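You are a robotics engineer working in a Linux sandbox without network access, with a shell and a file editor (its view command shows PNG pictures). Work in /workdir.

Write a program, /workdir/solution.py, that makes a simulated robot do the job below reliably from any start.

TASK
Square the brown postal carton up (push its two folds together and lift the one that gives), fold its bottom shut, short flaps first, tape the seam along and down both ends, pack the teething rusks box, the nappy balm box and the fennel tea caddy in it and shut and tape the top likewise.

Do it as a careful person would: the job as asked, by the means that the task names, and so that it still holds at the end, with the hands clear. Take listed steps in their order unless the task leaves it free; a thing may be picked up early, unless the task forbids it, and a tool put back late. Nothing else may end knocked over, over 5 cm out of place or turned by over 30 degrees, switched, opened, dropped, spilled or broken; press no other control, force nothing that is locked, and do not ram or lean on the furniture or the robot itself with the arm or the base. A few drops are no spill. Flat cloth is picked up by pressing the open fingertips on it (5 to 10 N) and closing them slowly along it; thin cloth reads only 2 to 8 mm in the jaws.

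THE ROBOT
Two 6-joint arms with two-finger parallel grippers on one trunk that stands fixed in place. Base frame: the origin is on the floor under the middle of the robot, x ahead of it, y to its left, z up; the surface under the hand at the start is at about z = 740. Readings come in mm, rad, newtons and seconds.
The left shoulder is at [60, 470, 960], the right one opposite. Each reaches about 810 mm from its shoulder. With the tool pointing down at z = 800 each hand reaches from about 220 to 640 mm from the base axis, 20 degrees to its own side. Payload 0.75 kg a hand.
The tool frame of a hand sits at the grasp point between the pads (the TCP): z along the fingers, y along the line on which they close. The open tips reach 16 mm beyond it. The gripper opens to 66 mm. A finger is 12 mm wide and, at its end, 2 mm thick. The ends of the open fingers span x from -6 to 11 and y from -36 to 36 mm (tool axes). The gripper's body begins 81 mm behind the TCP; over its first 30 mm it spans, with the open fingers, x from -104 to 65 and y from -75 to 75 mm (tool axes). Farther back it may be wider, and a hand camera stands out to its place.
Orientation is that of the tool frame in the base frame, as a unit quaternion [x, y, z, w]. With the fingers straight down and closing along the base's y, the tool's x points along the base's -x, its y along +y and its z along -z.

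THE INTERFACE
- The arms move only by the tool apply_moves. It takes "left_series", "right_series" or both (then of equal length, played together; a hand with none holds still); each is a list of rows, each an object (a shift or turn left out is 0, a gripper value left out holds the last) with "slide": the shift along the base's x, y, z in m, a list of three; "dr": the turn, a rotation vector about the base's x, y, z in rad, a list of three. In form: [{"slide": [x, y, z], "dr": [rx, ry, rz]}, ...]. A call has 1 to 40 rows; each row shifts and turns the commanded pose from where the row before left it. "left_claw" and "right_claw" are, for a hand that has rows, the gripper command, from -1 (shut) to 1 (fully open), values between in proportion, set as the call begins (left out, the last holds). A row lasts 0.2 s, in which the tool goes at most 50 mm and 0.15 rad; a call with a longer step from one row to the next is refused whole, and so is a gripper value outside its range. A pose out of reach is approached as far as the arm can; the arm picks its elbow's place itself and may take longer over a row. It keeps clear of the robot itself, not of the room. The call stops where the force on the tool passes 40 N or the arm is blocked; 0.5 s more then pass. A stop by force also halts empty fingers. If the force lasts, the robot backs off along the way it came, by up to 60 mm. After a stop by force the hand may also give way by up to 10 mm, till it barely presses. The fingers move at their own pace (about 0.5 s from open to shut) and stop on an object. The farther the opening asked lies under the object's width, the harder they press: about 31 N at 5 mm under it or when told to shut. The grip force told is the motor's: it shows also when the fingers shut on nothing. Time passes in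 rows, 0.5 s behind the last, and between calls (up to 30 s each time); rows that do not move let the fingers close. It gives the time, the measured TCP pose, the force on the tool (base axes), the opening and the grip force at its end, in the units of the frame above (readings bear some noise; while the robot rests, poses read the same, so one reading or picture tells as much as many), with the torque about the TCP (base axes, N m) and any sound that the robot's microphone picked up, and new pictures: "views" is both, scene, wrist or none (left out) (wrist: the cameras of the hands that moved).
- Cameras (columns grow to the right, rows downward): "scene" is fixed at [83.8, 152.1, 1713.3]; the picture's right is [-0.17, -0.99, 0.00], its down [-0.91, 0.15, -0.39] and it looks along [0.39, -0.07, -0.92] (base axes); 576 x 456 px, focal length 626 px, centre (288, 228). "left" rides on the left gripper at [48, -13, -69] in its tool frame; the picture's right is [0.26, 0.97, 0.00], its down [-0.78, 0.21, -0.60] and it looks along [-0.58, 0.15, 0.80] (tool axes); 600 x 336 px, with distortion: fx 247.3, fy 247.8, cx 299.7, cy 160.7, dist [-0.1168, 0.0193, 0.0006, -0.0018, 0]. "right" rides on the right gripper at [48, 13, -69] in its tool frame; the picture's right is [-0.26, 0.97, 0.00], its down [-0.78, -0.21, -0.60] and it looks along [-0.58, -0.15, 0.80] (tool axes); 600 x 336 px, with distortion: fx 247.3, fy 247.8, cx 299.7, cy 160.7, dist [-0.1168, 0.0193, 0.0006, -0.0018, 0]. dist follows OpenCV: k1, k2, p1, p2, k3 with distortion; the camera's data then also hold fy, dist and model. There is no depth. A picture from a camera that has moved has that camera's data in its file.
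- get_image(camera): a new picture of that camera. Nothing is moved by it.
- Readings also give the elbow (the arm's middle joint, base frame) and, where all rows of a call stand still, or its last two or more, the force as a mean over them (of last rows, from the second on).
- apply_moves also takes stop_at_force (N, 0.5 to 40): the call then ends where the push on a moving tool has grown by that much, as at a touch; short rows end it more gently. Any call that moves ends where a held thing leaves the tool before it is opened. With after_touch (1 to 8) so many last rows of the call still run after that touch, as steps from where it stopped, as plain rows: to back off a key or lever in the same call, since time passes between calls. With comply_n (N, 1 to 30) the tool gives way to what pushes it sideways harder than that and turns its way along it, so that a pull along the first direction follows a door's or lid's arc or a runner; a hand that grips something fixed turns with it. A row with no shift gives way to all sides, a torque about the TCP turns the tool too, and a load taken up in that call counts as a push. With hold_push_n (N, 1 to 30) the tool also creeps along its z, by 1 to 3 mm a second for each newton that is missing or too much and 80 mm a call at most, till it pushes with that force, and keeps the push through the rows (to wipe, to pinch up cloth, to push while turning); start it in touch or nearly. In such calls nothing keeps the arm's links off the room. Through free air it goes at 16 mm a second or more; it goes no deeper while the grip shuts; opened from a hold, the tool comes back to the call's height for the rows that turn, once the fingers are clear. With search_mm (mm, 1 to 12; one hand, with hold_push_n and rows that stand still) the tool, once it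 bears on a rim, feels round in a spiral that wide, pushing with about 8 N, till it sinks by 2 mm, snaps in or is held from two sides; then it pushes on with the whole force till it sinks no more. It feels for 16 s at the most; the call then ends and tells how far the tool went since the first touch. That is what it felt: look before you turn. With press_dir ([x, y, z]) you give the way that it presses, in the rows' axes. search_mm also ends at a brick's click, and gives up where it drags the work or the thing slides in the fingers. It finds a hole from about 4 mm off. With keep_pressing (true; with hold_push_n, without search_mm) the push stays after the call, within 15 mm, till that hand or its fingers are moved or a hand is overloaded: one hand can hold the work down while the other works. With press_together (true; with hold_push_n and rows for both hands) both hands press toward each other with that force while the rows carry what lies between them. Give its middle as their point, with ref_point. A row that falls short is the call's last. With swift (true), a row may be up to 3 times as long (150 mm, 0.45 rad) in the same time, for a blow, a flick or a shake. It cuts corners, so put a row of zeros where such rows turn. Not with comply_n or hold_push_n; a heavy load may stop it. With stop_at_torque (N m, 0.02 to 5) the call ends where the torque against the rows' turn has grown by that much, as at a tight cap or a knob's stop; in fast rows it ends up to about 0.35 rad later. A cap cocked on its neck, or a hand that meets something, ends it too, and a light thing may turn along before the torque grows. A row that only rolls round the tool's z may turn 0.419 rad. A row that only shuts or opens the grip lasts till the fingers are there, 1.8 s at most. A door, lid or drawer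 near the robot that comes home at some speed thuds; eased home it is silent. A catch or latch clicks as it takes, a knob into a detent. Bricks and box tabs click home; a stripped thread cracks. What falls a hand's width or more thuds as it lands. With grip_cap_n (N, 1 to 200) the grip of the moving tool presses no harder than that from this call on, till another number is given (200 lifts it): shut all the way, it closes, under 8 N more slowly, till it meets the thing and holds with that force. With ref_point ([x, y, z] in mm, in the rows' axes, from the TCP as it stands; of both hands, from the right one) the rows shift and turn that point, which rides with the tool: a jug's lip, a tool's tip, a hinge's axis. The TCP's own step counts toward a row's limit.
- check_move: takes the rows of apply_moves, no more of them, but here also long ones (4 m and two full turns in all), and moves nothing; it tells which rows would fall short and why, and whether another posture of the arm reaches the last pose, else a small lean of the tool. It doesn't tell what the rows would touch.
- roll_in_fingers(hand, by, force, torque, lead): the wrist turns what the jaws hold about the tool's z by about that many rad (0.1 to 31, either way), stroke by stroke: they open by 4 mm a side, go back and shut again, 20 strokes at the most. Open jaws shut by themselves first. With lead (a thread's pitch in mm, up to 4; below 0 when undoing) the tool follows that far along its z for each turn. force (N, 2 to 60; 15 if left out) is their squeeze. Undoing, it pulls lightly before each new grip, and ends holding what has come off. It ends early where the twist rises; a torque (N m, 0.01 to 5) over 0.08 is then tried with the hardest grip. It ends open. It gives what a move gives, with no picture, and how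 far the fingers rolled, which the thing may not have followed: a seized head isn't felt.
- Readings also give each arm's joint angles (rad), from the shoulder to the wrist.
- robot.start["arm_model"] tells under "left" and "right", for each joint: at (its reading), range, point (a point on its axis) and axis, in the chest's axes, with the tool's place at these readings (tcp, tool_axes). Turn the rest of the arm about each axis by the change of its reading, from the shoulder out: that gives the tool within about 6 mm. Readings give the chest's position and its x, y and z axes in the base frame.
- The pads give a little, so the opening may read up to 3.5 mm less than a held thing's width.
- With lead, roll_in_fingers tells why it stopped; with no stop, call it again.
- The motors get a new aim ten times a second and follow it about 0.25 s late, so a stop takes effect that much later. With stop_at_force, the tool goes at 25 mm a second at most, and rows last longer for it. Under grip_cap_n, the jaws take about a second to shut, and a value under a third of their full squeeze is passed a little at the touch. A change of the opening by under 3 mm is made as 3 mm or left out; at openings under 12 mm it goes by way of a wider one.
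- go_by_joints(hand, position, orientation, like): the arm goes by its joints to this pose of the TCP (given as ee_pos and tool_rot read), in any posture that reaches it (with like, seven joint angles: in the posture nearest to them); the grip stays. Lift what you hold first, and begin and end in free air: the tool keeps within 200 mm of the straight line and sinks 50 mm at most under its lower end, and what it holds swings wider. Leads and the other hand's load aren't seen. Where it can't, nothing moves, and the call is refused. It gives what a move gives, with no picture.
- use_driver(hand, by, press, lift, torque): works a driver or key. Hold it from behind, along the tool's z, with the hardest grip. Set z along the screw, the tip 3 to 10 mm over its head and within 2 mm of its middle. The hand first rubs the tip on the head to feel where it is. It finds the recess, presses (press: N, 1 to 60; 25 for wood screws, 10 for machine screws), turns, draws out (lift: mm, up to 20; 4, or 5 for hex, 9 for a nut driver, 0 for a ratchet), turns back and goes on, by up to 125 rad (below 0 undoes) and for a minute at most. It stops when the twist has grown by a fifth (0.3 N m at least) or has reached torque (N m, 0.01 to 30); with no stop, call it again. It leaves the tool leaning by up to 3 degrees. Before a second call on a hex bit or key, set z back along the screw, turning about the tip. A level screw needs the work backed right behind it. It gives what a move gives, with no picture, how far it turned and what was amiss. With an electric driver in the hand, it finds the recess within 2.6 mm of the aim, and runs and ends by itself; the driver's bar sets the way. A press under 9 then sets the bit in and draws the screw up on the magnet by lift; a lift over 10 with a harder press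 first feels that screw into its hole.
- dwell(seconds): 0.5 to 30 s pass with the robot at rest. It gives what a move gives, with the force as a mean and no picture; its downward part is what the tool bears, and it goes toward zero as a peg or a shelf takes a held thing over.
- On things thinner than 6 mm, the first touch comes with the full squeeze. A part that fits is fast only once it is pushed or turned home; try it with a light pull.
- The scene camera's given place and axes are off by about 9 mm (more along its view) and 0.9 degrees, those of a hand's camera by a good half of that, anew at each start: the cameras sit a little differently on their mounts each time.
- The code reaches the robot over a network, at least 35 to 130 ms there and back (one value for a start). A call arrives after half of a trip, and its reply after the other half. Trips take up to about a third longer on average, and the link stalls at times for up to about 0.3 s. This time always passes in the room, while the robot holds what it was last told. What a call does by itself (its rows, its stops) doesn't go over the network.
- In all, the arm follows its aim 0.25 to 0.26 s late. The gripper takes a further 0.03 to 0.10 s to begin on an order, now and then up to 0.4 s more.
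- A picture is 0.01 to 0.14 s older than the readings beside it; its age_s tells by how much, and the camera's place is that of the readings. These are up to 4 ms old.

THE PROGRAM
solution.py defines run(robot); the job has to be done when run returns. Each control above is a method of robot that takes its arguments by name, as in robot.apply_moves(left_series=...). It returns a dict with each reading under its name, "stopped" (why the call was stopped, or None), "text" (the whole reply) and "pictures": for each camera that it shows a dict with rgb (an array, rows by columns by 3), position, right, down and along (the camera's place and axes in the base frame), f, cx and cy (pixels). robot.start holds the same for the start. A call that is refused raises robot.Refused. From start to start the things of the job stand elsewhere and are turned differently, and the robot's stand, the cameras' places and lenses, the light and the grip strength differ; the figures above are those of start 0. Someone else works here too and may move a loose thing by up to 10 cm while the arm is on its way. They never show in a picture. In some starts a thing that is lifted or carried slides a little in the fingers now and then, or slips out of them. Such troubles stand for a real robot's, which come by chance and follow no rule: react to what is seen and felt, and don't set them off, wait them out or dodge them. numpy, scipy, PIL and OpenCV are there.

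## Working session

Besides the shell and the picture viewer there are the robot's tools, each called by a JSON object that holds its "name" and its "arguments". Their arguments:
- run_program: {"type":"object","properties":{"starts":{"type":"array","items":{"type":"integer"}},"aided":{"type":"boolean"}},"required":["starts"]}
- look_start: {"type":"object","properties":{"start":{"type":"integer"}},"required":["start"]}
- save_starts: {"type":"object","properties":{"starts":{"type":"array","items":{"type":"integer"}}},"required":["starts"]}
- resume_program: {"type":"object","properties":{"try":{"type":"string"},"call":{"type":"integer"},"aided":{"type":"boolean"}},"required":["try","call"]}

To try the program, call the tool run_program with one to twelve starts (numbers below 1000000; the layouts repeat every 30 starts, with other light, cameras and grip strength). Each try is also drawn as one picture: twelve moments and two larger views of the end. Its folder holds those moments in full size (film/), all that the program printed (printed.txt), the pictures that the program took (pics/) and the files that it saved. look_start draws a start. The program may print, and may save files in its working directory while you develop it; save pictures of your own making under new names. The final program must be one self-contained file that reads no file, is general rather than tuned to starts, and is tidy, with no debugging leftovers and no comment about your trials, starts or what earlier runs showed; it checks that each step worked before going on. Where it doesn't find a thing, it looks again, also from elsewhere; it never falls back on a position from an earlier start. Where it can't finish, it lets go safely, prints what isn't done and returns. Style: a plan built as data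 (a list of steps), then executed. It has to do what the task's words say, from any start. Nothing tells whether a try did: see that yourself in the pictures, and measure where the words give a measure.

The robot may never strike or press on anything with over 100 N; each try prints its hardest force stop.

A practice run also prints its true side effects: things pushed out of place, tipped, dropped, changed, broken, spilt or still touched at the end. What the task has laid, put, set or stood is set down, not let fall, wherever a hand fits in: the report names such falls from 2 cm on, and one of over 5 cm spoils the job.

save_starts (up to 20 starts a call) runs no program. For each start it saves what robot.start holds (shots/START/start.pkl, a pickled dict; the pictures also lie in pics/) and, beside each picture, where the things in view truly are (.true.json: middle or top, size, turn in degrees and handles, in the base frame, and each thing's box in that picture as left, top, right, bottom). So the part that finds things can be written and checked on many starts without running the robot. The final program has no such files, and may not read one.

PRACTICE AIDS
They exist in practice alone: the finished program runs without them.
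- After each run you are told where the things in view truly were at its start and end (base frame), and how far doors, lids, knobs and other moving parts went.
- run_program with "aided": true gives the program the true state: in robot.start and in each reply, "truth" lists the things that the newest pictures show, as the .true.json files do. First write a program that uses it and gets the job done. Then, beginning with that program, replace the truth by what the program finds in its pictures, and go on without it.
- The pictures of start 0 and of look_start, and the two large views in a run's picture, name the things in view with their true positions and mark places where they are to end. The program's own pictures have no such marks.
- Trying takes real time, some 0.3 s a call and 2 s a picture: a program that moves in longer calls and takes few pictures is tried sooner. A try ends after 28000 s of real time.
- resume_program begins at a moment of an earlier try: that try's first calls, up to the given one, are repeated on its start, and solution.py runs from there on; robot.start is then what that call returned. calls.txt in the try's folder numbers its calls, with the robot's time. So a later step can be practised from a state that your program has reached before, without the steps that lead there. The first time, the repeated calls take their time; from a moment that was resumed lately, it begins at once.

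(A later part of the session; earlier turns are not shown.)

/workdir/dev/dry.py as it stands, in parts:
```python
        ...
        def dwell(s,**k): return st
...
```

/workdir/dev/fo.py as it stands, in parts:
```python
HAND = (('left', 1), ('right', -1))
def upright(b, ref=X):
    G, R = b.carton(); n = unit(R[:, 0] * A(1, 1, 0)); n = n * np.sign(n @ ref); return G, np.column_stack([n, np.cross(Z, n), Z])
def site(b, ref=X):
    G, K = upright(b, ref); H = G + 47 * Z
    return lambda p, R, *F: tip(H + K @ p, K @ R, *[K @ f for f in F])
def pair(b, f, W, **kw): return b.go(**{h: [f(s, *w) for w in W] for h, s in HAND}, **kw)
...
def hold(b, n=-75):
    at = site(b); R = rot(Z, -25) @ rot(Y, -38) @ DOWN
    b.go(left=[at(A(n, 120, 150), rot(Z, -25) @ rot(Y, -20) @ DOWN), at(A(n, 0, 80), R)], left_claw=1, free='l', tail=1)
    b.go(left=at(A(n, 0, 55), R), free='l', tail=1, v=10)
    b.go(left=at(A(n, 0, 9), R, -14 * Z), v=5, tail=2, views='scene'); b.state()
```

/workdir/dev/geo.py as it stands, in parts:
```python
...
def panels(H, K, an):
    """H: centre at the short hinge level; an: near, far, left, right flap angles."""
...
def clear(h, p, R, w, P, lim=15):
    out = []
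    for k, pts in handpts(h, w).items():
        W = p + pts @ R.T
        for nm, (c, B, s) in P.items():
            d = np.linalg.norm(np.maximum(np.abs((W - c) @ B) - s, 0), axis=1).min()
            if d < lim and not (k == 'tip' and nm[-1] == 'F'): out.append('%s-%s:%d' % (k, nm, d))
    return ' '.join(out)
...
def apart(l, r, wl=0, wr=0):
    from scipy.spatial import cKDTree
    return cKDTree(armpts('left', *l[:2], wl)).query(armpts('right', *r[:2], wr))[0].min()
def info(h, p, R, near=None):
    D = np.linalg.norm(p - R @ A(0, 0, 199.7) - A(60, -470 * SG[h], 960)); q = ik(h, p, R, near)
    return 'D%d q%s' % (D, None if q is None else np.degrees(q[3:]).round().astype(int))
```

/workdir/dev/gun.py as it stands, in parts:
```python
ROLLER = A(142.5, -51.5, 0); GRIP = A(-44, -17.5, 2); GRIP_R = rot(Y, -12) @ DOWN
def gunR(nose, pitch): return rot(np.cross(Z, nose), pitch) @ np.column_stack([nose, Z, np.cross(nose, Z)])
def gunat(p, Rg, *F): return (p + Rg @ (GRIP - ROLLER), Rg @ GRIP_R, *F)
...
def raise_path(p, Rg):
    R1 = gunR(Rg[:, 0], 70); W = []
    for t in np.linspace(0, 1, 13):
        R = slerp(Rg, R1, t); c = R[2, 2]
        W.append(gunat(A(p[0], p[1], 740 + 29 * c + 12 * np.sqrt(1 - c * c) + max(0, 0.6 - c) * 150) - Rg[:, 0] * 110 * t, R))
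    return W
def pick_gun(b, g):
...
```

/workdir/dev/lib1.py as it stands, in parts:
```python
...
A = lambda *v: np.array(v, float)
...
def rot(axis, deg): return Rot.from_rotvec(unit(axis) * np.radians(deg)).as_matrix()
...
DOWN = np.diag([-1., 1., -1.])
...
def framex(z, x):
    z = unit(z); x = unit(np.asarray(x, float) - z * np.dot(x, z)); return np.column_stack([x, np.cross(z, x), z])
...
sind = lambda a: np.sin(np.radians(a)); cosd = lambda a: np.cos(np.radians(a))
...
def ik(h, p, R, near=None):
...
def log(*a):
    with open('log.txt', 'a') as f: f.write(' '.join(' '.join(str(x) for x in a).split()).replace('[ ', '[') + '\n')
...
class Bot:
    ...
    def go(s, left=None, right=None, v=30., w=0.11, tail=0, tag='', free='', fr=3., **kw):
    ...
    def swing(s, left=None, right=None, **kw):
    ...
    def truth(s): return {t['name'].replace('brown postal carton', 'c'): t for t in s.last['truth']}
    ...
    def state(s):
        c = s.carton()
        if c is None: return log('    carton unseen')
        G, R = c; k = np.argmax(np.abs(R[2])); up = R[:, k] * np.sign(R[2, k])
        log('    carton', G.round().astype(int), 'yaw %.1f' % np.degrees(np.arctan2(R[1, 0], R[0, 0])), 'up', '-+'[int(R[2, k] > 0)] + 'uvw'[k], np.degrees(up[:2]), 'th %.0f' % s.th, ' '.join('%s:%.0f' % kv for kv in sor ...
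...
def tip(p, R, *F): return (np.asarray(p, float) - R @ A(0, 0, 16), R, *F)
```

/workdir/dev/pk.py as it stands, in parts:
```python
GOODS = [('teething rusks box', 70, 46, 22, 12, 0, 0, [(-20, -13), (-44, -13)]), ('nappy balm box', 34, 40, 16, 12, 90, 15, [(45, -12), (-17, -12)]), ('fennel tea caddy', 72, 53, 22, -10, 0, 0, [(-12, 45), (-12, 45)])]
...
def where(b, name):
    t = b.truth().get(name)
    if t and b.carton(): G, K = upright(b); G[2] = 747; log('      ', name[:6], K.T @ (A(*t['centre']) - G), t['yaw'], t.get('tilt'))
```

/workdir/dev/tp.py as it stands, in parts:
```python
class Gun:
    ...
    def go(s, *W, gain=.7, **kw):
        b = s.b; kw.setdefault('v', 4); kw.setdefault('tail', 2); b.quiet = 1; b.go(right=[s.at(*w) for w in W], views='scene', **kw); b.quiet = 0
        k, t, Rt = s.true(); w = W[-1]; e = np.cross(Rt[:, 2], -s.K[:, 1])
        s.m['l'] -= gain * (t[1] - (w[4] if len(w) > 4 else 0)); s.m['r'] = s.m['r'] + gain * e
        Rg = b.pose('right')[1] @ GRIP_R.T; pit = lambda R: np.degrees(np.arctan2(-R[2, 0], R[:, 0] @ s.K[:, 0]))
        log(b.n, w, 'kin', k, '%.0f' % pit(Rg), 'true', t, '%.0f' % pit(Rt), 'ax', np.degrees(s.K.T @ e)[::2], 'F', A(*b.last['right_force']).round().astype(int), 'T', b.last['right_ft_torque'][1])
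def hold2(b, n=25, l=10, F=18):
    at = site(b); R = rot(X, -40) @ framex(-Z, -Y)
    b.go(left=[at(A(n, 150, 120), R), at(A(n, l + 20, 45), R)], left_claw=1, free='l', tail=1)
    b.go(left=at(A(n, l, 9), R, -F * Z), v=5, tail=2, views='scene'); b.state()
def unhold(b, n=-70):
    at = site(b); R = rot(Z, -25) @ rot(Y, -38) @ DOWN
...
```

```bash
cd /workdir/dev
cat > tc.py <<'EOF'
def shift(b, E=A(402, -57, 0), psi=5, a=22):
    G, K = upright(b); H = G + 47 * Z; E = A(*E[:2], H[2]); d = psi - np.degrees(np.arctan2(K[1, 0], K[0, 0]))
    def f(s, t, up=0):
        Q = rot(X, -s * a); R = Q @ DOWN; M = rot(Z, d * t) @ K
        return tip(H + (E - H) * t + M @ (A(0, s * 86.75, 3.5) + Q @ A(0, 0, 66) - up * R[:, 2]), M @ R)
    b.swing(**{h: f(s, 0, 90) for h, s in HAND}, left_claw=.2, right_claw=.2, free='lr')
    pair(b, f, [(0, 50)], free='lr', tail=1)
    pair(b, f, [(0, 0)], v=10, tail=1, free='lr')
    pair(b, f, [(0, 0)], left_claw=-1, right_claw=-1, grip_cap_n=200, tail=3); b.state()
    pair(b, f, [(t,) for t in np.linspace(0, 1, 5)], v=10, w=.08, tail=2); b.state()
    pair(b, f, [(1,)], left_claw=.2, right_claw=.2, tail=2); b.state()
    pair(b, f, [(1, 70)], v=20, tail=1, free='lr', views='scene'); b.state()
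def nearf(a, off=0, F=0):
    t = np.interp(a, [0, 60, 90], [30, 20, 10]); r = np.interp(a, [0, 90], [66, 55]); N = A(-cosd(a), 0, sind(a))
    return A(-(121.75 - r * sind(a)), 35, r * cosd(a)) + N * (off + 4), rot(Y, -t) @ framex(-Z, -Y), -F * N
def farf(a, off=0, F=0):
    t = np.interp(a, [0, 70, 100, 150], [15, 15, 5, -15]); k = np.interp(a, [0, 70, 100], [35, 20, 0]); r = np.interp(a, [90, 150], [66, 60]); N = A(cosd(a), 0, sind(a))
    return A(121.75 - r * sind(a), -k / 2, r * cosd(a)) + N * (off + 2 + 6 * abs(cosd(a + t))), rot(X, k) @ rot(Y, t) @ framex(-Z, -X), -F * N
def longf(s, a, off=0, F=0, n=0):
    t = np.interp(a, [-25, 40, 90], [58, 42, 35]); r = np.interp(a, [40, 90], [68, 56]); N = A(0, s * cosd(a), sind(a))
    return A(n, s * (86.75 - r * sind(a)), 3.5 + r * cosd(a)) + N * (off + 2 + 6 * abs(cosd(a + t))), rot(X, -s * t) @ framex(-Z, -s * Y), -F * N
def topshorts(b):
    at = site(b); up = lambda w, z: at(A(*w[0][:2], z), w[1])
    b.go(left=up(nearf(0, 30), 150), right=up(farf(0, 25), 150), left_claw=-1, right_claw=.3, free='lr')
    b.go(left=[at(*nearf(0, 30)), at(*nearf(0, 12))], right=[at(*farf(0, 25)), at(*farf(0, 12))], v=15, free='lr', tail=1)
    for As in ([0, 15, 30], [45, 60, 75], [90]):
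        b.go(left=[at(*nearf(a, 0, min(a / 25, 3.5))) for a in As], right=[at(*farf(a, 0, min(a / 25, 4))) for a in As], v=6, tail=1, views='scene'); b.state()
    for As in ([105, 120], [130, 140], [155]):
        b.go(right=[at(*farf(a, 0, 4)) for a in As], v=6, tail=1, views='scene'); b.state()
    b.r.dwell(seconds=15)
    b.go(right=[at(*farf(a)) for a in (140, 125, 110, 95, 80)], v=8, tail=1); b.state()
    b.go(right=up(farf(80), 150), free='r', views='scene'); b.state()
def toplongs(b):
    at = site(b); up = lambda s, n, l, z: at(A(n, s * l, z), rot(X, -s * 40) @ framex(-Z, -s * Y))
    b.go(right=up(-1, 20, 180, 130), right_claw=.8, free='r')
    b.go(right=[at(*longf(-1, -23, o, 0, 20)) for o in (35, 12)], v=15, free='r', tail=1)
    for As in ([-23, -10, 0, 15, 30], [45, 60, 75], [90]):
        b.go(right=[at(*longf(-1, a, 0, np.interp(a, [-23, 30, 90], [0, 3, 9]), 20)) for a in As], v=6, tail=1, views='scene'); b.state()
    b.go(left=[at(*nearf(90, 10)), at(*nearf(90, 120))], v=15, free='l'); b.state()
    b.go(left=up(1, 0, 180, 130), left_claw=.8, free='l')
    b.go(left=[at(*longf(1, -23, o)) for o in (35, 12)], v=15, free='l', tail=1)
    for As in ([-23, -10, 0, 15, 30], [45, 60, 75], [90]):
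        b.go(left=[at(*longf(1, a, 0, np.interp(a, [-23, 30, 90], [0, 3, 9]))) for a in As], v=6, tail=1, views='scene'); b.state()
EOF
cat > /tmp/c.py <<'EOF'
for f in 'lib1.py geo.py tc.py'.split(): exec(open('/workdir/dev/'+f).read())
H=A(402,-57,839); K=rot(Z,5); at=lambda p,R,*F: tip(H+K@p,K@R)
for a in (0,15,30,45,60,75,90,105,120,140,155):
    an=(min(a,90),a,-23,-23); P=panels(H,K,an); l=at(*nearf(min(a,90))); r=at(*farf(a))
    print(a,info('left',*l),clear('left',*l,0,P),'|',info('right',*r),clear('right',*r,43,P),'| %d'%apart(l,r,0,43))
print(info('right',*at(*farf(0,25))), info('right',*at(A(*farf(0,25)[0][:2],150),farf(0)[1])), info('right',*at(A(*farf(80)[0][:2],150),farf(80)[1])), info('left',*at(*nearf(90,120))), info('left',*at(A(*nearf(0,30)[0][:2],150),nearf(0)[1])))
for a in (-23,0,30,60,75,90):
    P=panels(H,K,(90,100,-23,a)); l=at(*nearf(90)); r=at(*longf(-1,a,0,0,20))
    print(a,clear('left',*l,0,P),'|',info('right',*r),clear('right',*r,60,P),'| %d'%apart(l,r,0,60))
for a in (-23,0,30,60,75,90):
    P=panels(H,K,(90,100,a,90)); l=at(*longf(1,a)); r=at(*longf(-1,90,0,0,20))
    print(a,info('left',*l),clear('left',*l,60,P),'|',clear('right',*r,60,P),'| %d'%apart(l,r,60,60))
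EOF
python3 /tmp/c.py
```

```text
0 D539 q[149 -75   1] fin-nearF:8 | D623 qNone fin-farF:0 | 209
15 D543 q[152 -75  -3] fin-nearF:11 | D613 qNone fin-farF:0 | 169
30 D547 q[155 -74  -6]  | D603 q[32 97 27] fin-farF:1 | 131
45 D550 q[157 -74  -8]  | D594 q[29 92 26] fin-farF:5 rail-rightF:12 | 98
60 D552 q[160 -73 -11]  | D588 q[26 89 26] fin-farF:9 rail-rightF:5 | 72
75 D557 q[165 -73 -14]  | D585 q[21 88 29] fin-farF:14 rail-rightF:10 | 43
90 D561 q[-10  74 162]  | D590 q[10 89 36]  | 11
105 D561 q[-10  74 162]  | D592 q[ 2 88 40]  | 9
120 D561 q[-10  74 162]  | D578 q[-2 77 42]  | 29
140 D561 q[-10  74 162]  | D564 q[-8 66 46] fin-farF:14 | 30
155 D561 q[-10  74 162]  | D562 q[-12  61  48] fin-farF:9 | 25
D646 qNone D666 qNone D624 qNone D594 q[ -9  96 159] D563 q[150 -89  -3]
-23  | D408 q[70 62 58] fin-rightF:13 | 98
0  | D422 q[63 57 69]  | 73
30  | D444 q[54 53 82]  | 46
60  | D457 q[47 49 89]  | 28
75  | D460 q[45 48 91]  | 24
90  | D461 q[43 47 92]  | 26
-23 D392 q[87 40 62] fin-leftF:13 |  | 151
0 D423 q[71 36 81]  |  | 122
30 D466 q[ 50  36 105]  |  | 89
60 D492 q[ 39  38 117]  |  | 61
75 D497 q[ 36  38 119]  |  | 55
90 D501 q[ 33  38 122]  |  | 51
```

```bash
cd /workdir/dev; cat > /tmp/c.py <<'EOF'
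for f in 'lib1.py geo.py tc.py'.split(): exec(open('/workdir/dev/'+f).read())
def nf(a, off=0, F=0):
    t = np.interp(a, [0, 70, 100], [40, 30, 25]); r = 62; N = A(-cosd(a), 0, sind(a))
    return A(-(121.75 - r * sind(a)), 0, r * cosd(a)) + N * (off + 2+6*abs(cosd(a+t))), rot(Y, -t) @ framex(-Z, X), -F * N
def farf(a, off=0, F=0):
    t = np.interp(a, [0, 70, 100, 150], [20, 15, 10, -5]); k = np.interp(a, [0, 30, 60], [30, 15, 0]); r = np.interp(a, [90, 150], [66, 60]); N = A(cosd(a), 0, sind(a))
    return A(121.75 - r * sind(a), 0, r * cosd(a)) + N * (off + 2 + 6 * abs(cosd(a + t))), rot(X, k) @ rot(Y, t) @ framex(-Z, -X), -F * N
for H,psi in ((A(345,-65,839),-10),(A(335,-60,839),-20),(A(340,-50,839),-35)):
  K=rot(Z,psi); at=lambda p,R,*F: tip(H+K@p,K@R)
  for a in (0,15,30,45,60,75,90,105,120,140,155):
    an=(min(a,90),a,-23,-23); P=panels(H,K,an); l=at(*nf(min(a,90))); r=at(*farf(a))
    print(a,info('left',*l,A(0,0,0,0,1.5,0)),clear('left',*l,43,P),'|',info('right',*r),clear('right',*r,43,P),'| %d'%apart(l,r,43,43))
  print(info('right',*at(*farf(0,25))), info('right',*at(A(*farf(0,25)[0][:2],110),farf(0)[1])), info('right',*at(A(*farf(80)[0][:2],110),farf(80)[1])))
EOF
python3 /tmp/c.py
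```

```text
0 D500 q[-44  65 -84] fin-nearF:10 | D553 q[36 78 27] fin-farF:0 | 232
15 D507 q[-41  64 -88]  | D555 q[30 81 35] fin-farF:2 | 189
30 D513 q[-38  64 -92]  | D558 q[23 84 41] fin-farF:8 | 147
45 D518 q[-36  63 -95]  | D564 q[18 88 48] fin-farF:14 | 111
60 D523 q[-33  62 -98]  | D573 q[13 93 53]  | 82
75 D526 q[ -31   61 -100]  | D562 q[11 87 53]  | 61
90 D529 q[ -28   60 -102]  | D552 q[10 82 53]  | 46
105 D529 q[ -28   60 -102]  | D545 q[ 7 77 54]  | 46
120 D529 q[ -28   60 -102]  | D538 q[ 4 72 56]  | 49
140 D529 q[ -28   60 -102]  | D531 q[-2 66 59] fin-farF:10 | 64
155 D529 q[ -28   60 -102]  | D531 q[-5 63 60] fin-farF:5 fin-farW:10 | 71
D572 q[36 83 28] D582 q[36 89 33] D584 q[ 11 102  56]
0 D452 q[-47  54 -87] fin-nearF:10 | D510 q[38 67 30] fin-farF:0 | 232
15 D462 q[-43  53 -92]  | D518 q[30 70 40] fin-farF:2 | 189
30 D472 q[-40  53 -97]  | D527 q[24 74 48] fin-farF:8 | 147
45 D481 q[ -37   52 -101]  | D538 q[19 79 55] fin-farF:14 | 111
60 D488 q[ -34   52 -104]  | D551 q[14 85 61]  | 82
75 D494 q[ -31   52 -107]  | D542 q[13 81 62]  | 61
90 D499 q[ -28   51 -110]  | D534 q[11 77 63]  | 46
105 D499 q[ -28   51 -110]  | D528 q[ 8 73 64]  | 46
120 D499 q[ -28   51 -110]  | D522 q[ 4 68 66]  | 49
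140 D499 q[ -28   51 -110]  | D517 q[-2 63 69] fin-farF:10 | 64
155 D499 q[ -28   51 -110]  | D517 q[-5 61 71] fin-farF:5 fin-farW:10 | 71
D526 q[37 70 30] D538 q[36 75 34] D565 q[12 95 65]
0 D386 q[-51  36 -97] fin-nearF:10 | D462 q[40 53 38] fin-farF:0 | 232
15 D404 q[ -45   36 -105]  | D478 q[31 58 50] fin-farF:2 | 189
30 D420 q[ -40   37 -111]  | D494 q[24 64 60] fin-farF:8 | 147
45 D434 q[ -35   37 -117]  | D512 q[19 71 68] fin-farF:14 | 111
60 D446 q[ -31   38 -121]  | D531 q[16 78 74]  | 82
75 D455 q[ -28   38 -125]  | D525 q[14 75 75]  | 61
90 D462 q[ -24   39 -128]  | D520 q[12 72 76]  | 46
105 D462 q[ -24   39 -128]  | D516 q[ 9 69 78]  | 46
120 D462 q[ -24   39 -128]  | D513 q[ 4 66 81]  | 49
140 D462 q[ -24   39 -128]  | D510 q[-2 63 84] fin-farF:10 | 64
155 D462 q[ -24   39 -128]  | D509 q[-6 61 86] fin-farF:5 fin-farW:10 | 71
D473 q[39 56 36] D486 q[37 61 41] D550 q[13 89 79]
```

```bash
cd /workdir/dev; python3 - <<'EOF'
s=open('tc.py').read()
i=s.index('def farf'); j=s.index('def longf')
s=s[:i]+'''def shortf(s, a, off=0, F=0):
    t = np.interp(a, [0, 70, 100, 150], [25, 15, 10, -5] if s > 0 else [40, 30, 25, 25]); k = np.interp(a, [0, 30, 60], [30, 15, 0]) * (s > 0)
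    r = np.interp(a, [90, 150], [66, 60]); N = A(s * cosd(a), 0, sind(a))
    return A(s * (121.75 - r * sind(a)), 0, r * cosd(a)) + N * (off + 2 + 6 * abs(cosd(a + t))), rot(X, k) @ rot(Y, s * t) @ framex(-Z, -s * X), -F * N
'''+s[j:]
i=s.index('def topshorts'); j=s.index('def toplongs')
s=s[:i]+'''def topshorts(b):
    at = site(b); up = lambda w, z: at(A(*w[0][:2], z), w[1]); f = lambda s, *w: at(*shortf(-s, *w))
    b.swing(left=up(shortf(-1, 0, 30), 140), right=up(shortf(1, 0, 30), 140), left_claw=.5, right_claw=.5, free='lr')
    pair(b, f, [(0, 30), (0, 12)], v=15, free='lr', tail=1)
    for As in ([0, 15, 30], [45, 60, 75], [92]):
        pair(b, f, [(a, 0, min(a / 25, 4)) for a in As], v=6, tail=1, views='scene'); b.state()
    for As in ([105, 120], [130, 140], [155]):
        b.go(right=[f(-1, a, 0, 4) for a in As], v=6, tail=1, views='scene'); b.state()
    b.r.dwell(seconds=15)
    b.go(right=[f(-1, a) for a in (140, 125, 110, 95, 80)], left=[f(1, a) for a in (85, 75, 65, 55, 45)], v=8, tail=1); b.state()
    b.go(right=up(shortf(1, 50), 130), left=up(shortf(-1, 30), 130), free='lr', views='scene'); b.state()
'''+s[j:]
s=s.replace('''    b.go(right=up(-1, 20, 180, 130), right_claw=.8, free='r')
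''','''    b.swing(left=at(*nearf(50, 75)), right=up(-1, 20, 180, 130), left_claw=-1, right_claw=.8, free='lr')
    b.go(left=[at(*nearf(50, 15)), at(*nearf(60, 0, 2)), at(*nearf(75, 0, 3)), at(*nearf(92, 0, 4))], v=8, tail=2); b.state()
''')
open('tc.py','w').write(s)
EOF
cat > m.py <<'EOF'
def run(robot):
    b = Bot(robot)
    shift(b, A(358, -55, 0), -25); topshorts(b); shift(b); toplongs(b)
    for g in GOODS: where(b, g[0])
EOF
echo "lib1.py sq.py gun.py st.py fo.py tp.py fl.py pk.py tc.py m.py" > FILES; ./R 058 177
```

```text
Traceback (most recent call last):
  File "/workdir/dev/dry.py", line 26, in <module>
    try: M['run'](R())
         ~~~~~~~~^^^^^
  File "/workdir/solution.py", line 440, in run
    shift(b, A(358, -55, 0), -25); topshorts(b); shift(b); toplongs(b)
                                   ~~~~~~~~~^^^
  File "/workdir/solution.py", line 417, in topshorts
    b.swing(left=up(shortf(-1, 0, 30), 140), right=up(shortf(1, 0, 30), 140), left_claw=.5, right_claw=.5, free='lr')
    ~~~~~~~^^^^^^^^^^^^^^^^^^^^^^^^^^^^^^^^^^^^^^^^^^^^^^^^^^^^^^^^^^^^^^^^^^^^^^^^^^^^^^^^^^^^^^^^^^^^^^^^^^^^^^^^^^
  File "/workdir/solution.py", line 118, in swing
    if q1[4] < 0: q1 = ik(h, *t[:2], q1 + A(0, 0, 0, np.pi, 0, np.pi))
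       ~~^^^
TypeError: 'NoneType' object is not subscriptable
```

{"name": "resume_program", "arguments": {"try": "058_start5", "call": 177, "aided": true}}

```text
start 5: the program ran to its end; ended at 671 s after 37 calls; force stops 0; side effects: parcel back top is still touched; parcel front top is still touched; picture: runs/059_start5/film.png
truly, at the start (base frame, mm): brown postal carton middle [446.0, 0.0, 742.0], turned -89.0 degrees; teething rusks box middle [556.0, 310.0, 779.0], turned -95.0 degrees; brown postal carton inside top [401.0, -1.0, 828.0], turned -89.0 degrees; nappy balm box middle [382.0, 325.0, 761.0], turned -91.0 degrees; fennel tea caddy middle [469.0, 317.0, 780.0], turned -95.0 degrees; brown postal carton front bottom flap middle [352.0, -2.0, 742.0], turned to 0.0 degrees (shut 90.0, open 0.0); brown postal carton left bottom flap middle [355.0, 33.0, 749.0], turned to 0.0 degrees (shut 90.0, open 0.0); brown postal carton back bottom flap middle [356.0, -172.0, 752.0], turned to 0.0 degrees (shut 90.0, open 0.0); brown postal carton left wall middle [445.0, 35.0, 749.0], turned to 2.0 degrees (shut 90.0, open 0.0); brown postal carton back wall middle [450.0, -170.0, 752.0], turned to 178.0 degrees (shut 90.0, open 0.0); brown postal carton left top flap middle [535.0, 38.0, 749.0], turned to 0.0 degrees (shut 90.0, open 0.0); brown postal carton front top flap middle [540.0, 3.0, 742.0], turned to 0.0 degrees (shut 90.0, open 0.0); brown postal carton back top flap middle [544.0, -167.0, 752.0], turned to 0.0 degrees (shut 90.0, open 0.0); cream goods tray middle [471.0, 317.0, 747.0], turned -95.0 degrees
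truly, at the end (base frame, mm): brown postal carton middle [398.0, 30.0, 792.0], turned 2.0 degrees; teething rusks box middle [314.0, -69.0, 782.0], turned -87.0 degrees; brown postal carton inside top [402.0, -57.0, 748.0], turned 2.0 degrees; nappy balm box middle [393.0, -60.0, 764.0], turned 5.0 degrees; fennel tea caddy middle [391.0, -12.0, 779.0], turned -93.0 degrees; brown postal carton front top flap middle [400.0, -13.0, 843.0], turned to 90.3 degrees (shut 90.0, open 0.0); brown postal carton back top flap middle [403.0, -101.0, 843.0], turned to 90.3 degrees (shut 90.0, open 0.0); brown postal carton right top flap middle [480.0, -53.0, 834.0], turned to 96.4 degrees (shut 90.0, open 0.0); brown postal carton back wall middle [405.0, -144.0, 792.0], turned to 89.9 degrees (shut 90.0, open 0.0); brown postal carton left top flap middle [323.0, -61.0, 839.0], turned to 90.0 degrees (shut 90.0, open 0.0); brown postal carton front bottom flap middle [400.0, -13.0, 742.0], turned to 90.0 degrees (shut 90.0, open 0.0); brown postal carton back bottom flap middle [403.0, -101.0, 742.0], turned to 90.0 degrees (shut 90.0, open 0.0); brown postal carton right wall middle [523.0, -52.0, 792.0], turned to 90.1 degrees (shut 90.0, open 0.0); brown postal carton right bottom flap middle [480.0, -53.0, 745.0], turned to 89.8 degrees (shut 90.0, open 0.0); brown postal carton left wall middle [280.0, -62.0, 792.0], turned to 90.1 degrees (shut 90.0, open 0.0); brown postal carton left bottom flap middle [323.0, -61.0, 745.0], turned to 89.7 degrees (shut 90.0, open 0.0)
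truly, parts that move: brown postal carton front bottom flap turns from 90 (shut) to 0 (open) degrees: 0 at the start, 0 to 90.8 on the way, 90 at the end; brown postal carton left bottom flap turns from 90 (shut) to 0 (open) degrees: 0 at the start, 0 to 98.2 on the way, 89.7 at the end; brown postal carton back bottom flap turns from 90 (shut) to 0 (open) degrees: 0 at the start, 0 to 90.5 on the way, 90 at the end; brown postal carton left wall turns from 90 (shut) to 0 (open) degrees: 2 at the start, 2 to 90.2 on the way, 90.1 at the end; brown postal carton back wall turns from 90 (shut) to 0 (open) degrees: 178 at the start, 89.8 to 178 on the way, 89.9 at the end; brown postal carton left top flap turns from 90 (shut) to 0 (open) degrees: 0 at the start, 0 to 93.9 on the way, 90 at the end; brown postal carton front top flap turns from 90 (shut) to 0 (open) degrees: 0 at the start, -24.1 to 90.3 on the way, 90.3 at the end; brown postal carton back top flap turns from 90 (shut) to 0 (open) degrees: 0 at the start, -24.9 to 90.5 on the way, 90.3 at the end
```

```bash
cd /workdir; grep -E "carton|STOP|!!|>>|teeth|nappy|fennel" runs/059_start5/log.txt; dev/S scene 16 4 0.8 100,80,480,400
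```

```text
carton [366 41 792] yaw -1.4 up +v [-0. 0.] th 90 bb:90 bt:-24 fb:90 ft:-24 lb:90 rb:90
carton [359 -49 792] yaw -25.9 up +v [-0. -0.] th 90 bb:90 bt:-24 fb:90 ft:-21 lb:90 rb:90
carton [359 -49 792] yaw -26.0 up +v [0. 0.] th 90 bb:90 bt:-24 fb:90 ft:-21 lb:90 rb:90
carton [359 -49 792] yaw -26.0 up +v [0. 0.] th 90 bb:90 bt:-24 fb:90 ft:-21 lb:90 rb:90
carton [359 -50 792] yaw -26.0 up +v [0. -0.] th 90 bb:90 bt:-24 fb:90 ft:-21 lb:90 lt:28 rb:90 rt:21
carton [359 -49 792] yaw -26.0 up +v [-0. 0.1] th 90 bb:90 bt:-24 fb:90 ft:-21 lt:74 rb:90 rt:70
carton [359 -49 792] yaw -26.0 up +v [-0. 0.] th 90 bb:90 bt:-24 fb:90 ft:-21 lt:92 rb:90 rt:88
carton [359 -49 792] yaw -26.0 up +v [-0. 0.] th 90 bb:90 bt:-24 fb:90 ft:-21 lt:92 rb:90 rt:117
carton [361 -49 792] yaw -26.0 up +v [-0. 0.] th 90 bb:90 bt:-24 fb:90 ft:-21 lt:92 rb:90 rt:137
carton [361 -49 792] yaw -26.0 up +v [-0. 0.] th 90 bb:90 bt:-24 fb:90 ft:-21 lt:92 rb:90 rt:154
carton [361 -49 792] yaw -26.1 up +v [-0. 0.] th 90 bb:90 bt:-24 fb:90 ft:-21 lt:55 rb:90 rt:96
carton [361 -49 792] yaw -26.1 up +v [0. -0.] th 90 bb:90 bt:-24 fb:90 ft:-21 lb:90 lt:55 rb:90 rt:96
carton [361 -49 792] yaw -26.3 up +v [0. -0.] th 90 bb:90 bt:-23 fb:90 ft:-24 lb:90 lt:55 rb:90 rt:96
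carton [401 -57 793] yaw 2.4 up +v [0. 0.2] th 90 bb:90 bt:-23 fb:90 ft:-22 lb:90 lt:55 rb:90 rt:96
carton [401 -57 792] yaw 2.4 up +v [0. 0.] th 90 bb:90 bt:-23 fb:90 ft:-22 lb:90 lt:55 rb:90 rt:96
carton [401 -57 792] yaw 2.4 up +v [-0. 0.] th 90 bb:90 bt:-23 fb:90 ft:-22 lt:55 rb:90 rt:96
carton [401 -57 792] yaw 2.4 up +v [-0. 0.] th 90 bb:90 bt:-23 fb:90 ft:-22 lt:93 rb:90 rt:96
carton [401 -57 792] yaw 2.4 up +v [-0. 0.] th 90 bb:90 bt:27 fb:90 ft:-22 lt:94 rb:90 rt:96
carton [401 -57 792] yaw 2.4 up +v [-0. 0.] th 90 bb:90 bt:74 fb:90 ft:-22 lt:94 rb:90 rt:96
carton [401 -57 792] yaw 2.4 up +v [-0. 0.] th 90 bb:90 bt:90 fb:90 ft:-22 lt:94 rb:90 rt:96
carton [401 -57 792] yaw 2.4 up +v [-0. -0.] th 90 bb:90 bt:90 fb:90 ft:-22 lt:90 rb:90 rt:96
carton [401 -57 792] yaw 2.4 up +v [-0. -0.] th 90 bb:90 bt:90 fb:90 ft:28 lt:90 rb:90 rt:96
carton [401 -57 792] yaw 2.4 up +v [-0. -0.] th 90 bb:90 bt:90 fb:90 ft:80 lt:90 rb:90 rt:96
carton [401 -57 792] yaw 2.4 up +v [-0. -0.] th 90 bb:90 bt:90 fb:90 ft:90 lt:90 rb:90 rt:96
teethi [-87.9 -8.4 35. ] -87.0 0
nappy [-8.6 -2.6 17. ] 5.0 0
fennel [-8.6 45.4 32. ] -93.0 0
```

View /workdir/pics/a.png

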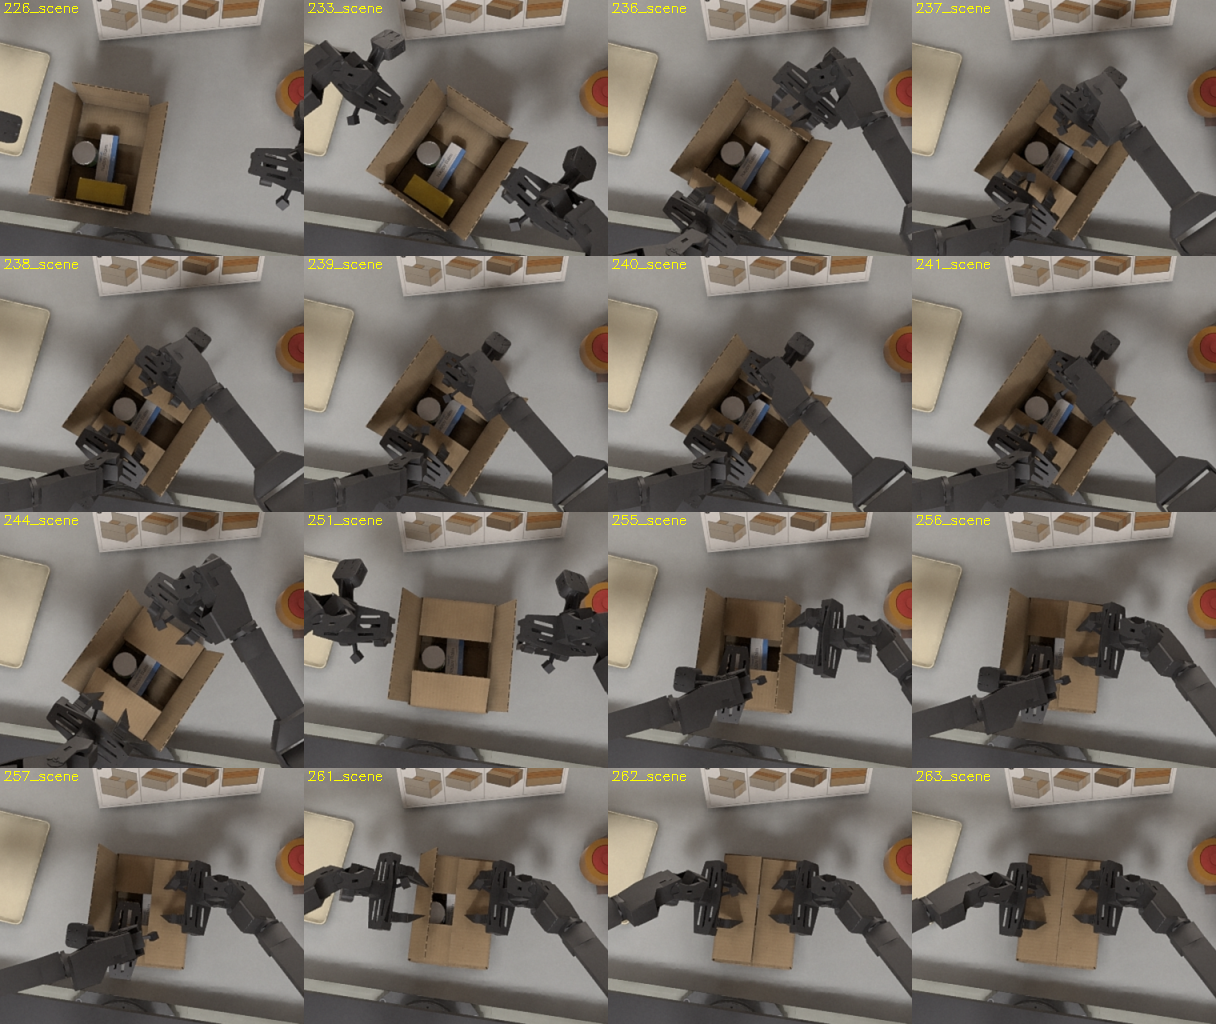

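```bash
cd /workdir; for r in 051 052 053; do echo == $r; grep -vE "^[0-9]+ [lr] " runs/${r}_start5/log.txt | cut -c1-170; done; tail -1 runs/059_start5/calls.txt
```

```text
== 051
carton [345 -23 876] yaw -95.1 up -v [-0. 0.] th 89 bb:-17 fb:-14 ft:2 lb:99 rb:97
carton [405 -52 876] yaw -175.5 up -v [-0. -0.] th 92 bb:-20 fb:-14 lb:99 rb:97
carton [405 -52 876] yaw -175.5 up -v [-0. -0.] th 92 bb:-15 fb:-14 lb:99 rb:97
carton [405 -52 876] yaw -175.5 up -v [-0. -0.] th 92 bb:-15 fb:-14 lb:99 rb:97
carton [404 -55 876] yaw -176.6 up -v [-0. 0.] th 91 bb:26 fb:26 lb:99 rb:96
carton [404 -54 876] yaw -176.7 up -v [-0. -0.] th 91 bb:71 fb:79 lb:99 rb:96
carton [404 -54 876] yaw -176.5 up -v [0. -0.] th 91 bb:91 fb:90 lb:99 rb:96
carton [405 -55 876] yaw -175.7 up -v [-0. 0.] th 91 bb:53 fb:53 lb:99 rb:96
carton [405 -55 876] yaw -175.7 up -v [-0. 0.] th 91 bb:53 fb:53 lb:99 rb:96
carton [406 -58 876] yaw -175.5 up -v [0. -0.] th 90 bb:91 bt:3 fb:91 ft:-2 lb:99 rb:96
gun [4.6 -1. 3.7] h [3.2 5.5 2.8] -3.0 33 [732.0, 948.0] w 21.7 []
gun [1.4 1.3 5.6] h [0.3 6.4 5.9] -8.0 63 [752.0, 1070.0] w 21.7 []
gun [-2.6 -0.4 4.8] h [-3. 4.1 5.4] 16.0 90 [827.0, 1157.0] w 21.7 []
26 (160, 40, 75, (0, 0), -100) kin [160. -90.3 49.2] 75 true [148.8 -94. 51.8] 79 ax [-2.4 -0.4] F [1 0 -3] T 0.18
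27 (160, 40, 75) kin [157.7 0.4 43.1] 75 true [145.8 -4.6 45. ] 80 ax [-0.9 -0. ] F [-19 -8 -10] T 0.12
28 (160, 20, 75) kin [157.5 2.3 11.2] 76 true [146.1 -1.7 13.5] 81 ax [-0.2 -0.1] F [24 10 -1] T 0.11
29 (160, -55, 75) kin [158. 2.3 -61.3] 76 true [147.1 -1.3 -57.4] 81 ax [0.1 0.4] F [4 3 -2] T 0.08
30 (144, -55, 75, (-10, 0)) kin [116.7 13.3 -64.6] 80 true [135.1 6.5 -60.2] 76 ax [-0.1 -2.4] F [20 7 -7] T -0.93
>> heard rip
31 (144, -35, 75, (-10, 0)) kin [115.4 15. -46. ] 80 true [134.5 6.5 -42.4] 76 ax [0.3 -2.2] F [11 3 -10] T -0.86
>> heard rip
32 (144, -15, 75, (-10, 0)) kin [115. 14.6 -25.2] 79 true [133.9 7.3 -21.5] 75 ax [-0.2 -1.8] F [9 3 -9] T -0.85
>> heard rip
33 (144, 0, 75, (-10, 0)) kin [113.4 11.9 -9.8] 79 true [132.6 3.9 -6.5] 75 ax [-0. -1.] F [12 4 -9] T -0.86
34 (132, 12, 70, (-7, -10)) kin [110.9 -17.6 -33. ] 75 true [134.4 -25.4 -28.2] 69 ax [5.9 0.8] F [22 8 -5] T -0.66
carton [405 -57 876] yaw -175.4 up -v [0. -0.] th 90 bb:91 bt:3 fb:91 lb:100 rb:97
35 (110, 12, 62, (-3, -10)) kin [110.5 -23.2 -32.5] 64 true [135.2 -28. -23.5] 58 ax [3.2 3.4] F [19 6 -6] T -0.71
36 (85, 12, 58, (-3, -10)) kin [93.9 -22.7 -30.7] 59 true [135.4 -25.5 -12.1] 48 ax [1.9 3.1] F [21 6 -7] T -0.94
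37 (60, 12, 58, (-3, -10)) kin [78.1 -16.6 -29.5] 58 true [129.4 -18. -5. ] 44 ax [1.3 2. ] F [20 6 -8] T -1.1
>> heard rip
38 (40, 12, 58, (-3, -10)) kin [31.2 19.5 -16.6] 60 true [88. 20.8 9.2] 44 ax [-1.4 -1.5] F [10 6 1] T -0.61
carton [401 -57 876] yaw -175.3 up -v [0.1 0. ] th 90 bb:91 bt:3 fb:91 ft:-2 lb:103 rb:101
== 052
>> heard rip
1 (144, 10, 75, (-9, 0)) kin [86.8 21.2 8.7] 84 true [75.8 12.9 12. ] 89 ax [-0.5 -1. ] F [1 0 -9] T 0.11
2 (144, 20, 75, (-8, 0)) kin [91.8 17.2 13.1] 84 true [79.9 8.1 15.6] 88 ax [-0.1 -0.5] F [8 4 -7] T 0.25
>> heard rip
3 (115, 12, 70, (0, -10)) kin [104.4 -14.4 10.2] 71 true [90.3 -14.2 10.1] 77 ax [1.1 3.3] F [6 4 13] T 0.34
4 (95, 12, 60, (-3, -10)) kin [86.9 -9.4 7.9] 60 true [90. -15.5 9.9] 61 ax [2.3 1.5] F [6 1 11] T -0.64
5 (70, 12, 60, (-3, -10)) kin [66.6 -6.5 1.1] 59 true [82.3 -14.9 9.4] 57 ax [2.6 1.3] F [8 4 8] T -0.8
6 (45, 12, 60, (-3, -10)) kin [42.9 -1.7 -1.2] 60 true [63.5 -16. 9.3] 55 ax [3.5 0.7] F [9 3 7] T -0.86
carton [405 -55 876] yaw -175.3 up -v [0. 0.] th 90 bb:91 fb:91 lb:107 rb:102
9 (20, 12, 55, (-3, -10)) kin [16.2 6.4 -3.5] 55 true [39.6 -11.1 9.2] 50 ax [2.6 1.2] F [7 3 6] T -0.88
>> heard snap, rip
10 (-10, 12, 55, (-3, -10)) kin [-14.6 13.1 -3.9] 55 true [9.2 -3.1 9.6] 50 ax [1. 0.7] F [7 4 5] T -0.87
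>> heard rip
11 (-40, 12, 55, (-3, -10)) kin [-43. 14.8 -3.6] 55 true [-18.9 -3. 9.6] 50 ax [0.8 0.1] F [6 5 5] T -0.88
carton [404 -52 876] yaw -175.5 up -v [0.1 0. ] th 90 bb:91 fb:91 lb:105 rb:102
carton [406 -64 876] yaw -175.5 up -v [-0. 0.] th 90 bb:91 bt:7 fb:91 ft:-6 lb:105 rb:102
>> heard rip, rip
14 (-65, 12, 48, (-3, -9)) kin [-73. 16.7 -6.7] 49 true [-49.5 -2.2 8. ] 44 ax [0.1 1.4] F [5 5 4] T -0.69
>> heard rip
15 (-90, 12, 40, (-3, -9)) kin [-96.9 15.5 -8.8] 42 true [-72.3 -6.3 8.6] 36 ax [0.3 2.4] F [4 4 1] T -0.69
>> heard rip
16 (-110, 12, 30, (-3, -9)) kin [-115.3 18.2 -12.8] 32 true [-89.4 -2.3 8.1] 26 ax [-0.1 2. ] F [4 2 5] T -1.0
carton [406 -66 876] yaw -175.5 up -v [-0.1 -0.1] th 90 bb:91 bt:8 fb:91 ft:-7 lb:104 rb:104
== 053
>> heard rip
1 (-125, 12, 30, (-2, -6)) kin [-134.7 20.2 -11.2] 33 true [-106.5 -0.3 11.3] 26 ax [-2. 2.3] F [2 8 -6] T -0.2
2 (-140, 12, 30, (-2, -5)) kin [-154.5 19.1 -18.6] 35 true [-157.5 -2.1 -29.1] 42 ax [-0.1 1.5] F [4 8 -9] T 0.18
3 (-155, 12, 30, (0, -4)) kin [-162. 18.4 -13.5] 34 true [-163.4 -3.9 -24.4] 41 ax [-0.7 2.8] F [3 9 -9] T 0.22
4 (-150, -12, 25) kin [-151.3 28. -18.6] 26 true [-148. 5.2 -30.4] 33 ax [-3.1 1.7] F [1 0 3] T 0.25
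>> heard rip
5 (-125, -12, 25, (5, 0)) kin [-125.3 22.6 -19.8] 27 true [-137. -1.8 -44.9] 39 ax [-0.5 1.1] F [-6 0 -10] T 0.84
6 (-125, -30, 25, (5, -1)) kin [-124.7 21.6 -43.2] 29 true [-136.2 -3.1 -66.7] 40 ax [-0.4 1.6] F [-4 0 3] T 0.83
7 (-125, -50, 25, (5, -1)) kin [-125.3 21.2 -65.1] 29 true [-137.6 -2.3 -90.1] 41 ax [-0.4 1. ] F [-4 1 3] T 0.88
8 (-125, -65, 25, (5, -1)) kin [-125.5 21.6 -78.9] 29 true [-137.4 -2.2 -103.4] 41 ax [-0.4 1. ] F [-4 1 3] T 0.93
carton [405 -66 876] yaw -175.4 up -v [0. -0.] th 90 bb:91 fb:91 lb:102 rb:105
9 (-135, -65, 30) kin [-134.4 26.1 -70.5] 31 true [-147.1 0.4 -93.5] 43 ax [0.8 -1.2] F [1 0 -14] T 0.3
10 (-150, -60, 38) kin [-151.5 26.7 -65.8] 39 true [-169.1 1.2 -85.2] 51 ax [1.6 -2.8] F [1 1 -14] T 0.32
11 (-165, -60, 46) kin [-164.5 24.6 -64.9] 47 true [-187.4 0.5 -79.5] 59 ax [2.3 -3.6] F [1 1 -13] T 0.26
12 (-180, -60, 55) kin [-180.4 27.2 -65.1] 56 true [-206.3 2.1 -74.4] 67 ax [2.6 -5.2] F [0 1 -12] T 0.26
>> heard snap
13 (-100, 60, 70, (0, 0), -200) kin [-97.8 -171. 57.6] 71 true [-120.8 -191.5 56.1] 79 ax [1.4 -6.1] F [-7 1 -7] T 0.06
carton [407 -67 876] yaw -175.2 up -v [0. 0.] th 90 bb:91 fb:91 lb:102 rb:105
!! joints left [293. 58.4 1025.6] [54.7 -5.7 120.8 34.5 9.2 130.2] [62.5 -4.8 123.1 97.3 -4.8 71.8]
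carton [407 -67 876] yaw -175.2 up -v [0.1 -0. ] th 90 bb:91 fb:91 lb:102 rb:105
214 671.0 s apply_moves
```

```bash
cd /workdir/dev; python3 - <<'EOF'
s=open('tp.py').read()
s=s.replace("views='scene', **kw); b.quiet = 0","views='both', **kw); b.quiet = 0")
s=s.replace("""    b.go(left=at(A(n, l, 9), R, -F * Z), v=5, tail=2, views='scene'); b.state()
def unhold""","""    b.go(left=at(A(n, l, 25), R), v=8, free='l', tail=1)
    b.go(left=[at(A(n, l, 9), R), at(A(n, l, 9), R, -F * Z)], v=4, tail=2, views='scene'); b.state()
def unhold""")
s+='''def tape(b):
    g = Gun(b); W = (-5, 0); T = (-2, -8)
    g.go((160, 60, 75, (0, 0), -120), v=25); g.go((160, 45, 75), v=20); g.go((160, 20, 75), v=8); g.go((160, -45, 75), v=8)
    g.go((146, -45, 75), (133, -45, 75, W)); g.go((133, -28, 75, W)); g.go((133, -12, 75, W))
    g.go((150, -12, 77)); g.go((148, 24, 80), (122, 24, 80), v=6); g.go((122, 12, 80), (120, 12, 80, (0, -7)))
    for n, p in ((95, 75), (70, 70), (45, 66), (25, 64)): g.go((n, 12, p, T))
    unhold(b)
    for n, p in ((-5, 60), (-35, 55), (-60, 50)): g.go((n, 12, p, T))
    hold2(b)
    for n, p in ((-85, 42), (-110, 33), (-128, 30)): g.go((n, 12, p, (-2, -6)))
    g.go((-122, 26, 30)); g.go((-145, 24, 28), (-145, 0, 25), v=6); g.go((-130, 0, 25), (-125, 0, 25, (5, 0)))
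    for z in (-15, -30): g.go((-125, z, 25, (5, 0)))
    g.go((-150, -30, 32), (-165, -20, 45)); g.go((-170, 50, 55), v=8); g.go((-100, 80, 70, (0, 0), -200), v=20, gain=0); b.state()
'''
open('tp.py','w').write(s)
s=open('tc.py').read()
s+='''def letgo(b):
    at = site(b); up = lambda s, n, l, z: at(A(n, s * l, z), rot(X, -s * 40) @ framex(-Z, -s * Y)); b.r.dwell(seconds=10)
    pair(b, lambda s, a: at(*longf(s, a, 0, 0, 20 * (s < 0))), [(a,) for a in (80, 65, 50, 40)], v=8, tail=1); b.state()
    pair(b, up, [(0, 150, 150)], free='lr', views='scene'); b.state()
'''
open('tc.py','w').write(s)
EOF
cat > m.py <<'EOF'
def run(robot):
    b = Bot(robot); b.mem.pop('gun', None)
    letgo(b); hold(b, -70); g = b.truth().get('red tape gun') or dict(centre=[548, -419, 769], yaw=9); log(g)
    b.swing(right=(A(420, -400, 980), DOWN)); pick_gun(b, g); tape(b)
EOF
./R 059 214; grep -h "'red tape gun'" ../runs/054_start5/log.txt | tail -1
```

```text
!! joints right [129.3 -70.3 979.2] [77.5 -0.5 150.2 174.5 53.8 -57.3] [78.5 -0.3 150.5 175.8 54.3 -58.4]
!! joints right [130.8 -70.2 982.7] [78.5 -0.3 150.5 175.8 54.3 -58.4] [78.1 -1.1 150.3 175.2 53.3 -58.1]
!! joints right [129.9 -70.2 991.8] [76.9 -3.4 149.5 173.4 50.3 -56.9] [78.4 -3.3 149.9 175.5 50.8 -58.4]
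!! joints right [105.9 -71.2 954.1] [86.4 6.6 152.2 185.5 63.8 -67.5] [85.4 6.6 152.1 184.3 63.7 -67.1]
!! joints right [122.2 -70.6 950.4] [80.9 6.9 151.6 179.3 63.4 -65.2] [80.9 7.9 151.6 179.3 64.5 -65.2]
!! joints right [122.2 -70.6 935.4] [80.9 11. 151.6 179.3 67.6 -65.3] [80.9 12.1 151.6 179.4 68.6 -65.3]
!! joints right [120.4 -70.6 927.2] [80.9 15.3 151.5 179.4 71.7 -65.3] [81.2 14.2 151.6 179.7 70.5 -64.2]
{'name': 'red tape gun', 'centre': [548.0, -419.0, 769.0], 'size': [307.0, 125.0, 58.0], 'yaw': 9.0, 'tilt': 0, 'foot_top_z': [740.0, 798.0], 'handles': [[458.0, -451.0, 769.0]]}
```

```bash
cd /workdir/dev; cat > /tmp/c.py <<'EOF'
for f in 'lib1.py geo.py gun.py'.split(): exec(open('/workdir/dev/'+f).read())
for g in (dict(centre=A(548,-419,769),yaw=9),dict(centre=A(358,-332,769),yaw=-16),dict(centre=A(400,-400,769),yaw=32)):
  Rg = rot(Z, g['yaw']); p = A(*g['centre']) + Rg @ ROLLER; q=A(0,0,0,0,1.5,0)
  for w in raise_path(p,Rg)[::2]:
    q=ik('right',*w,q); print(w[0].round(), np.degrees(q).round())
  print()
for H in (A(402,-57,929),A(402,-57,844)):
  K=rot(Z,4); q=np.radians(A(0,0,0,110,60,0))
  for n,z,p,l in ((160,60,75,-120),(160,45,75,0),(133,-45,75,0),(120,12,80,0),(25,12,64,0),(-60,12,50,0),(-128,12,30,0),(-145,0,25,0),(-125,-30,25,0),(-170,50,55,0),(-100,80,70,-200)):
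    w=gunat(H+K@A(n,l,z),gunR(K[:,0],p)); q=ik('right',*w,q); print(n,z,p,w[0].round(),np.degrees(q).round())
EOF
python3 /tmp/c.py
```

```text
[ 507. -443.  771.] [  3.  31. 107.   3.  31.  -8.]
[ 496. -421.  813.] [  1.  28. 100.  16.  50.  -8.]
[ 496. -408.  853.] [-2. 30. 92. 25. 68. -2.]
[ 505. -407.  889.] [-7. 33. 83. 35. 83.  6.]
[ 520. -418.  937.] [-11.  38.  72.  46.  97.  18.]
[ 539. -440.  989.] [-16.  42.  62.  59. 108.  35.]
[ 557. -472. 1029.] [-21.  46.  56.  73. 112.  52.]

[ 311. -337.   nan] [34. nan nan nan nan nan]
[ 310. -312.  813.] [ 29.   5. 140.  nan  25.  nan]
[ 315. -300.  853.] [ 20.  -0. 139.  nan  34.  nan]
[ 324. -303.  889.] [ 10.  -3. 139.  nan  46.  nan]
[ 333. -320.  937.] [ -1.  -6. 139.  nan  60.  nan]
[ 341. -348.  989.] [-13.  -8. 139.  nan  74.  nan]
[ 344. -384. 1029.] [-24.  -9. 140.  nan  86.  nan]

[ 372. -438.  771.] [  2.  16. 137.  20.  18. -48.]
[ 353. -422.  813.] [  1.  11. 130.  18.  42. -34.]
[ 348. -410.  853.] [ -1.  12. 122.  21.  64. -25.]
[ 356. -406.  889.] [ -5.  16. 112.  26.  82. -16.]
[ 374. -410.  937.] [ -9.  21. 101.  33. 100.  -4.]
[ 400. -423.  989.] [-13.  26.  90.  43. 115.  12.]
[ 429. -445. 1029.] [-18.  31.  81.  57. 125.  31.]

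160 60 75 [ 555. -169. 1178.] [12. 32. 51. 77. 81. 84.]
160 45 75 [ 546.  -49. 1163.] [25. 42. 37. 73. 70. 92.]
133 -45 75 [ 519.  -51. 1073.] [26. 35. 67. 83. 64. 67.]
120 12 80 [ 523.  -51. 1131.] [26. 35. 55. 77. 67. 85.]
25 12 64 [ 376.  -61. 1124.] [ 34.   6. 101.  90.  53.  49.]
-60 12 50 [ 249.  -70. 1106.] [ 49. -12. 127. 108.  39.  20.]
-128 12 30 [ 130.  -78. 1064.] [ 76. -19. 145. 166.  31. -49.]
-145 0 25 [ 103.  -80. 1039.] [ 84. -15. 149. 182.  39. -67.]
-125 -30 25 [ 123.  -79. 1009.] [ 79.  -8. 151. 174.  48. -62.]
-170 50 55 [ 154.  -76. 1151.] [ 67. -26. 130.  99.  20.  41.]
-100 80 70 [ 285. -268. 1196.] [  2. -25. 120.  79.  87.  66.]
160 60 75 [ 555. -169. 1093.] [12. 33. 66. 80. 77. 68.]
160 45 75 [ 546.  -49. 1078.] [25. 41. 55. 80. 65. 73.]
133 -45 75 [519. -51. 988.] [26. 40. 74. 89. 63. 53.]
120 12 80 [ 523.  -51. 1046.] [26. 37. 67. 84. 64. 69.]
25 12 64 [ 376.  -61. 1039.] [ 34.  13. 110. 101.  54.  31.]
-60 12 50 [ 249.  -70. 1021.] [ 49.  -1. 135. 126.  47.  -5.]
-128 12 30 [130. -78. 979.] [ 76.  -1. 152. 171.  55. -56.]
-145 0 25 [103. -80. 954.] [ 84.   6. 154. 181.  65. -66.]
-125 -30 25 [123. -79. 924.] [ 79.  15. 153. 175.  73. -64.]
-170 50 55 [ 154.  -76. 1066.] [ 67. -18. 141. 137.  30.  -0.]
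-100 80 70 [ 285. -268. 1111.] [  2. -22. 133.  80.  84.  49.]<string>:9: RuntimeWarning: invalid value encountered in sqrt
```

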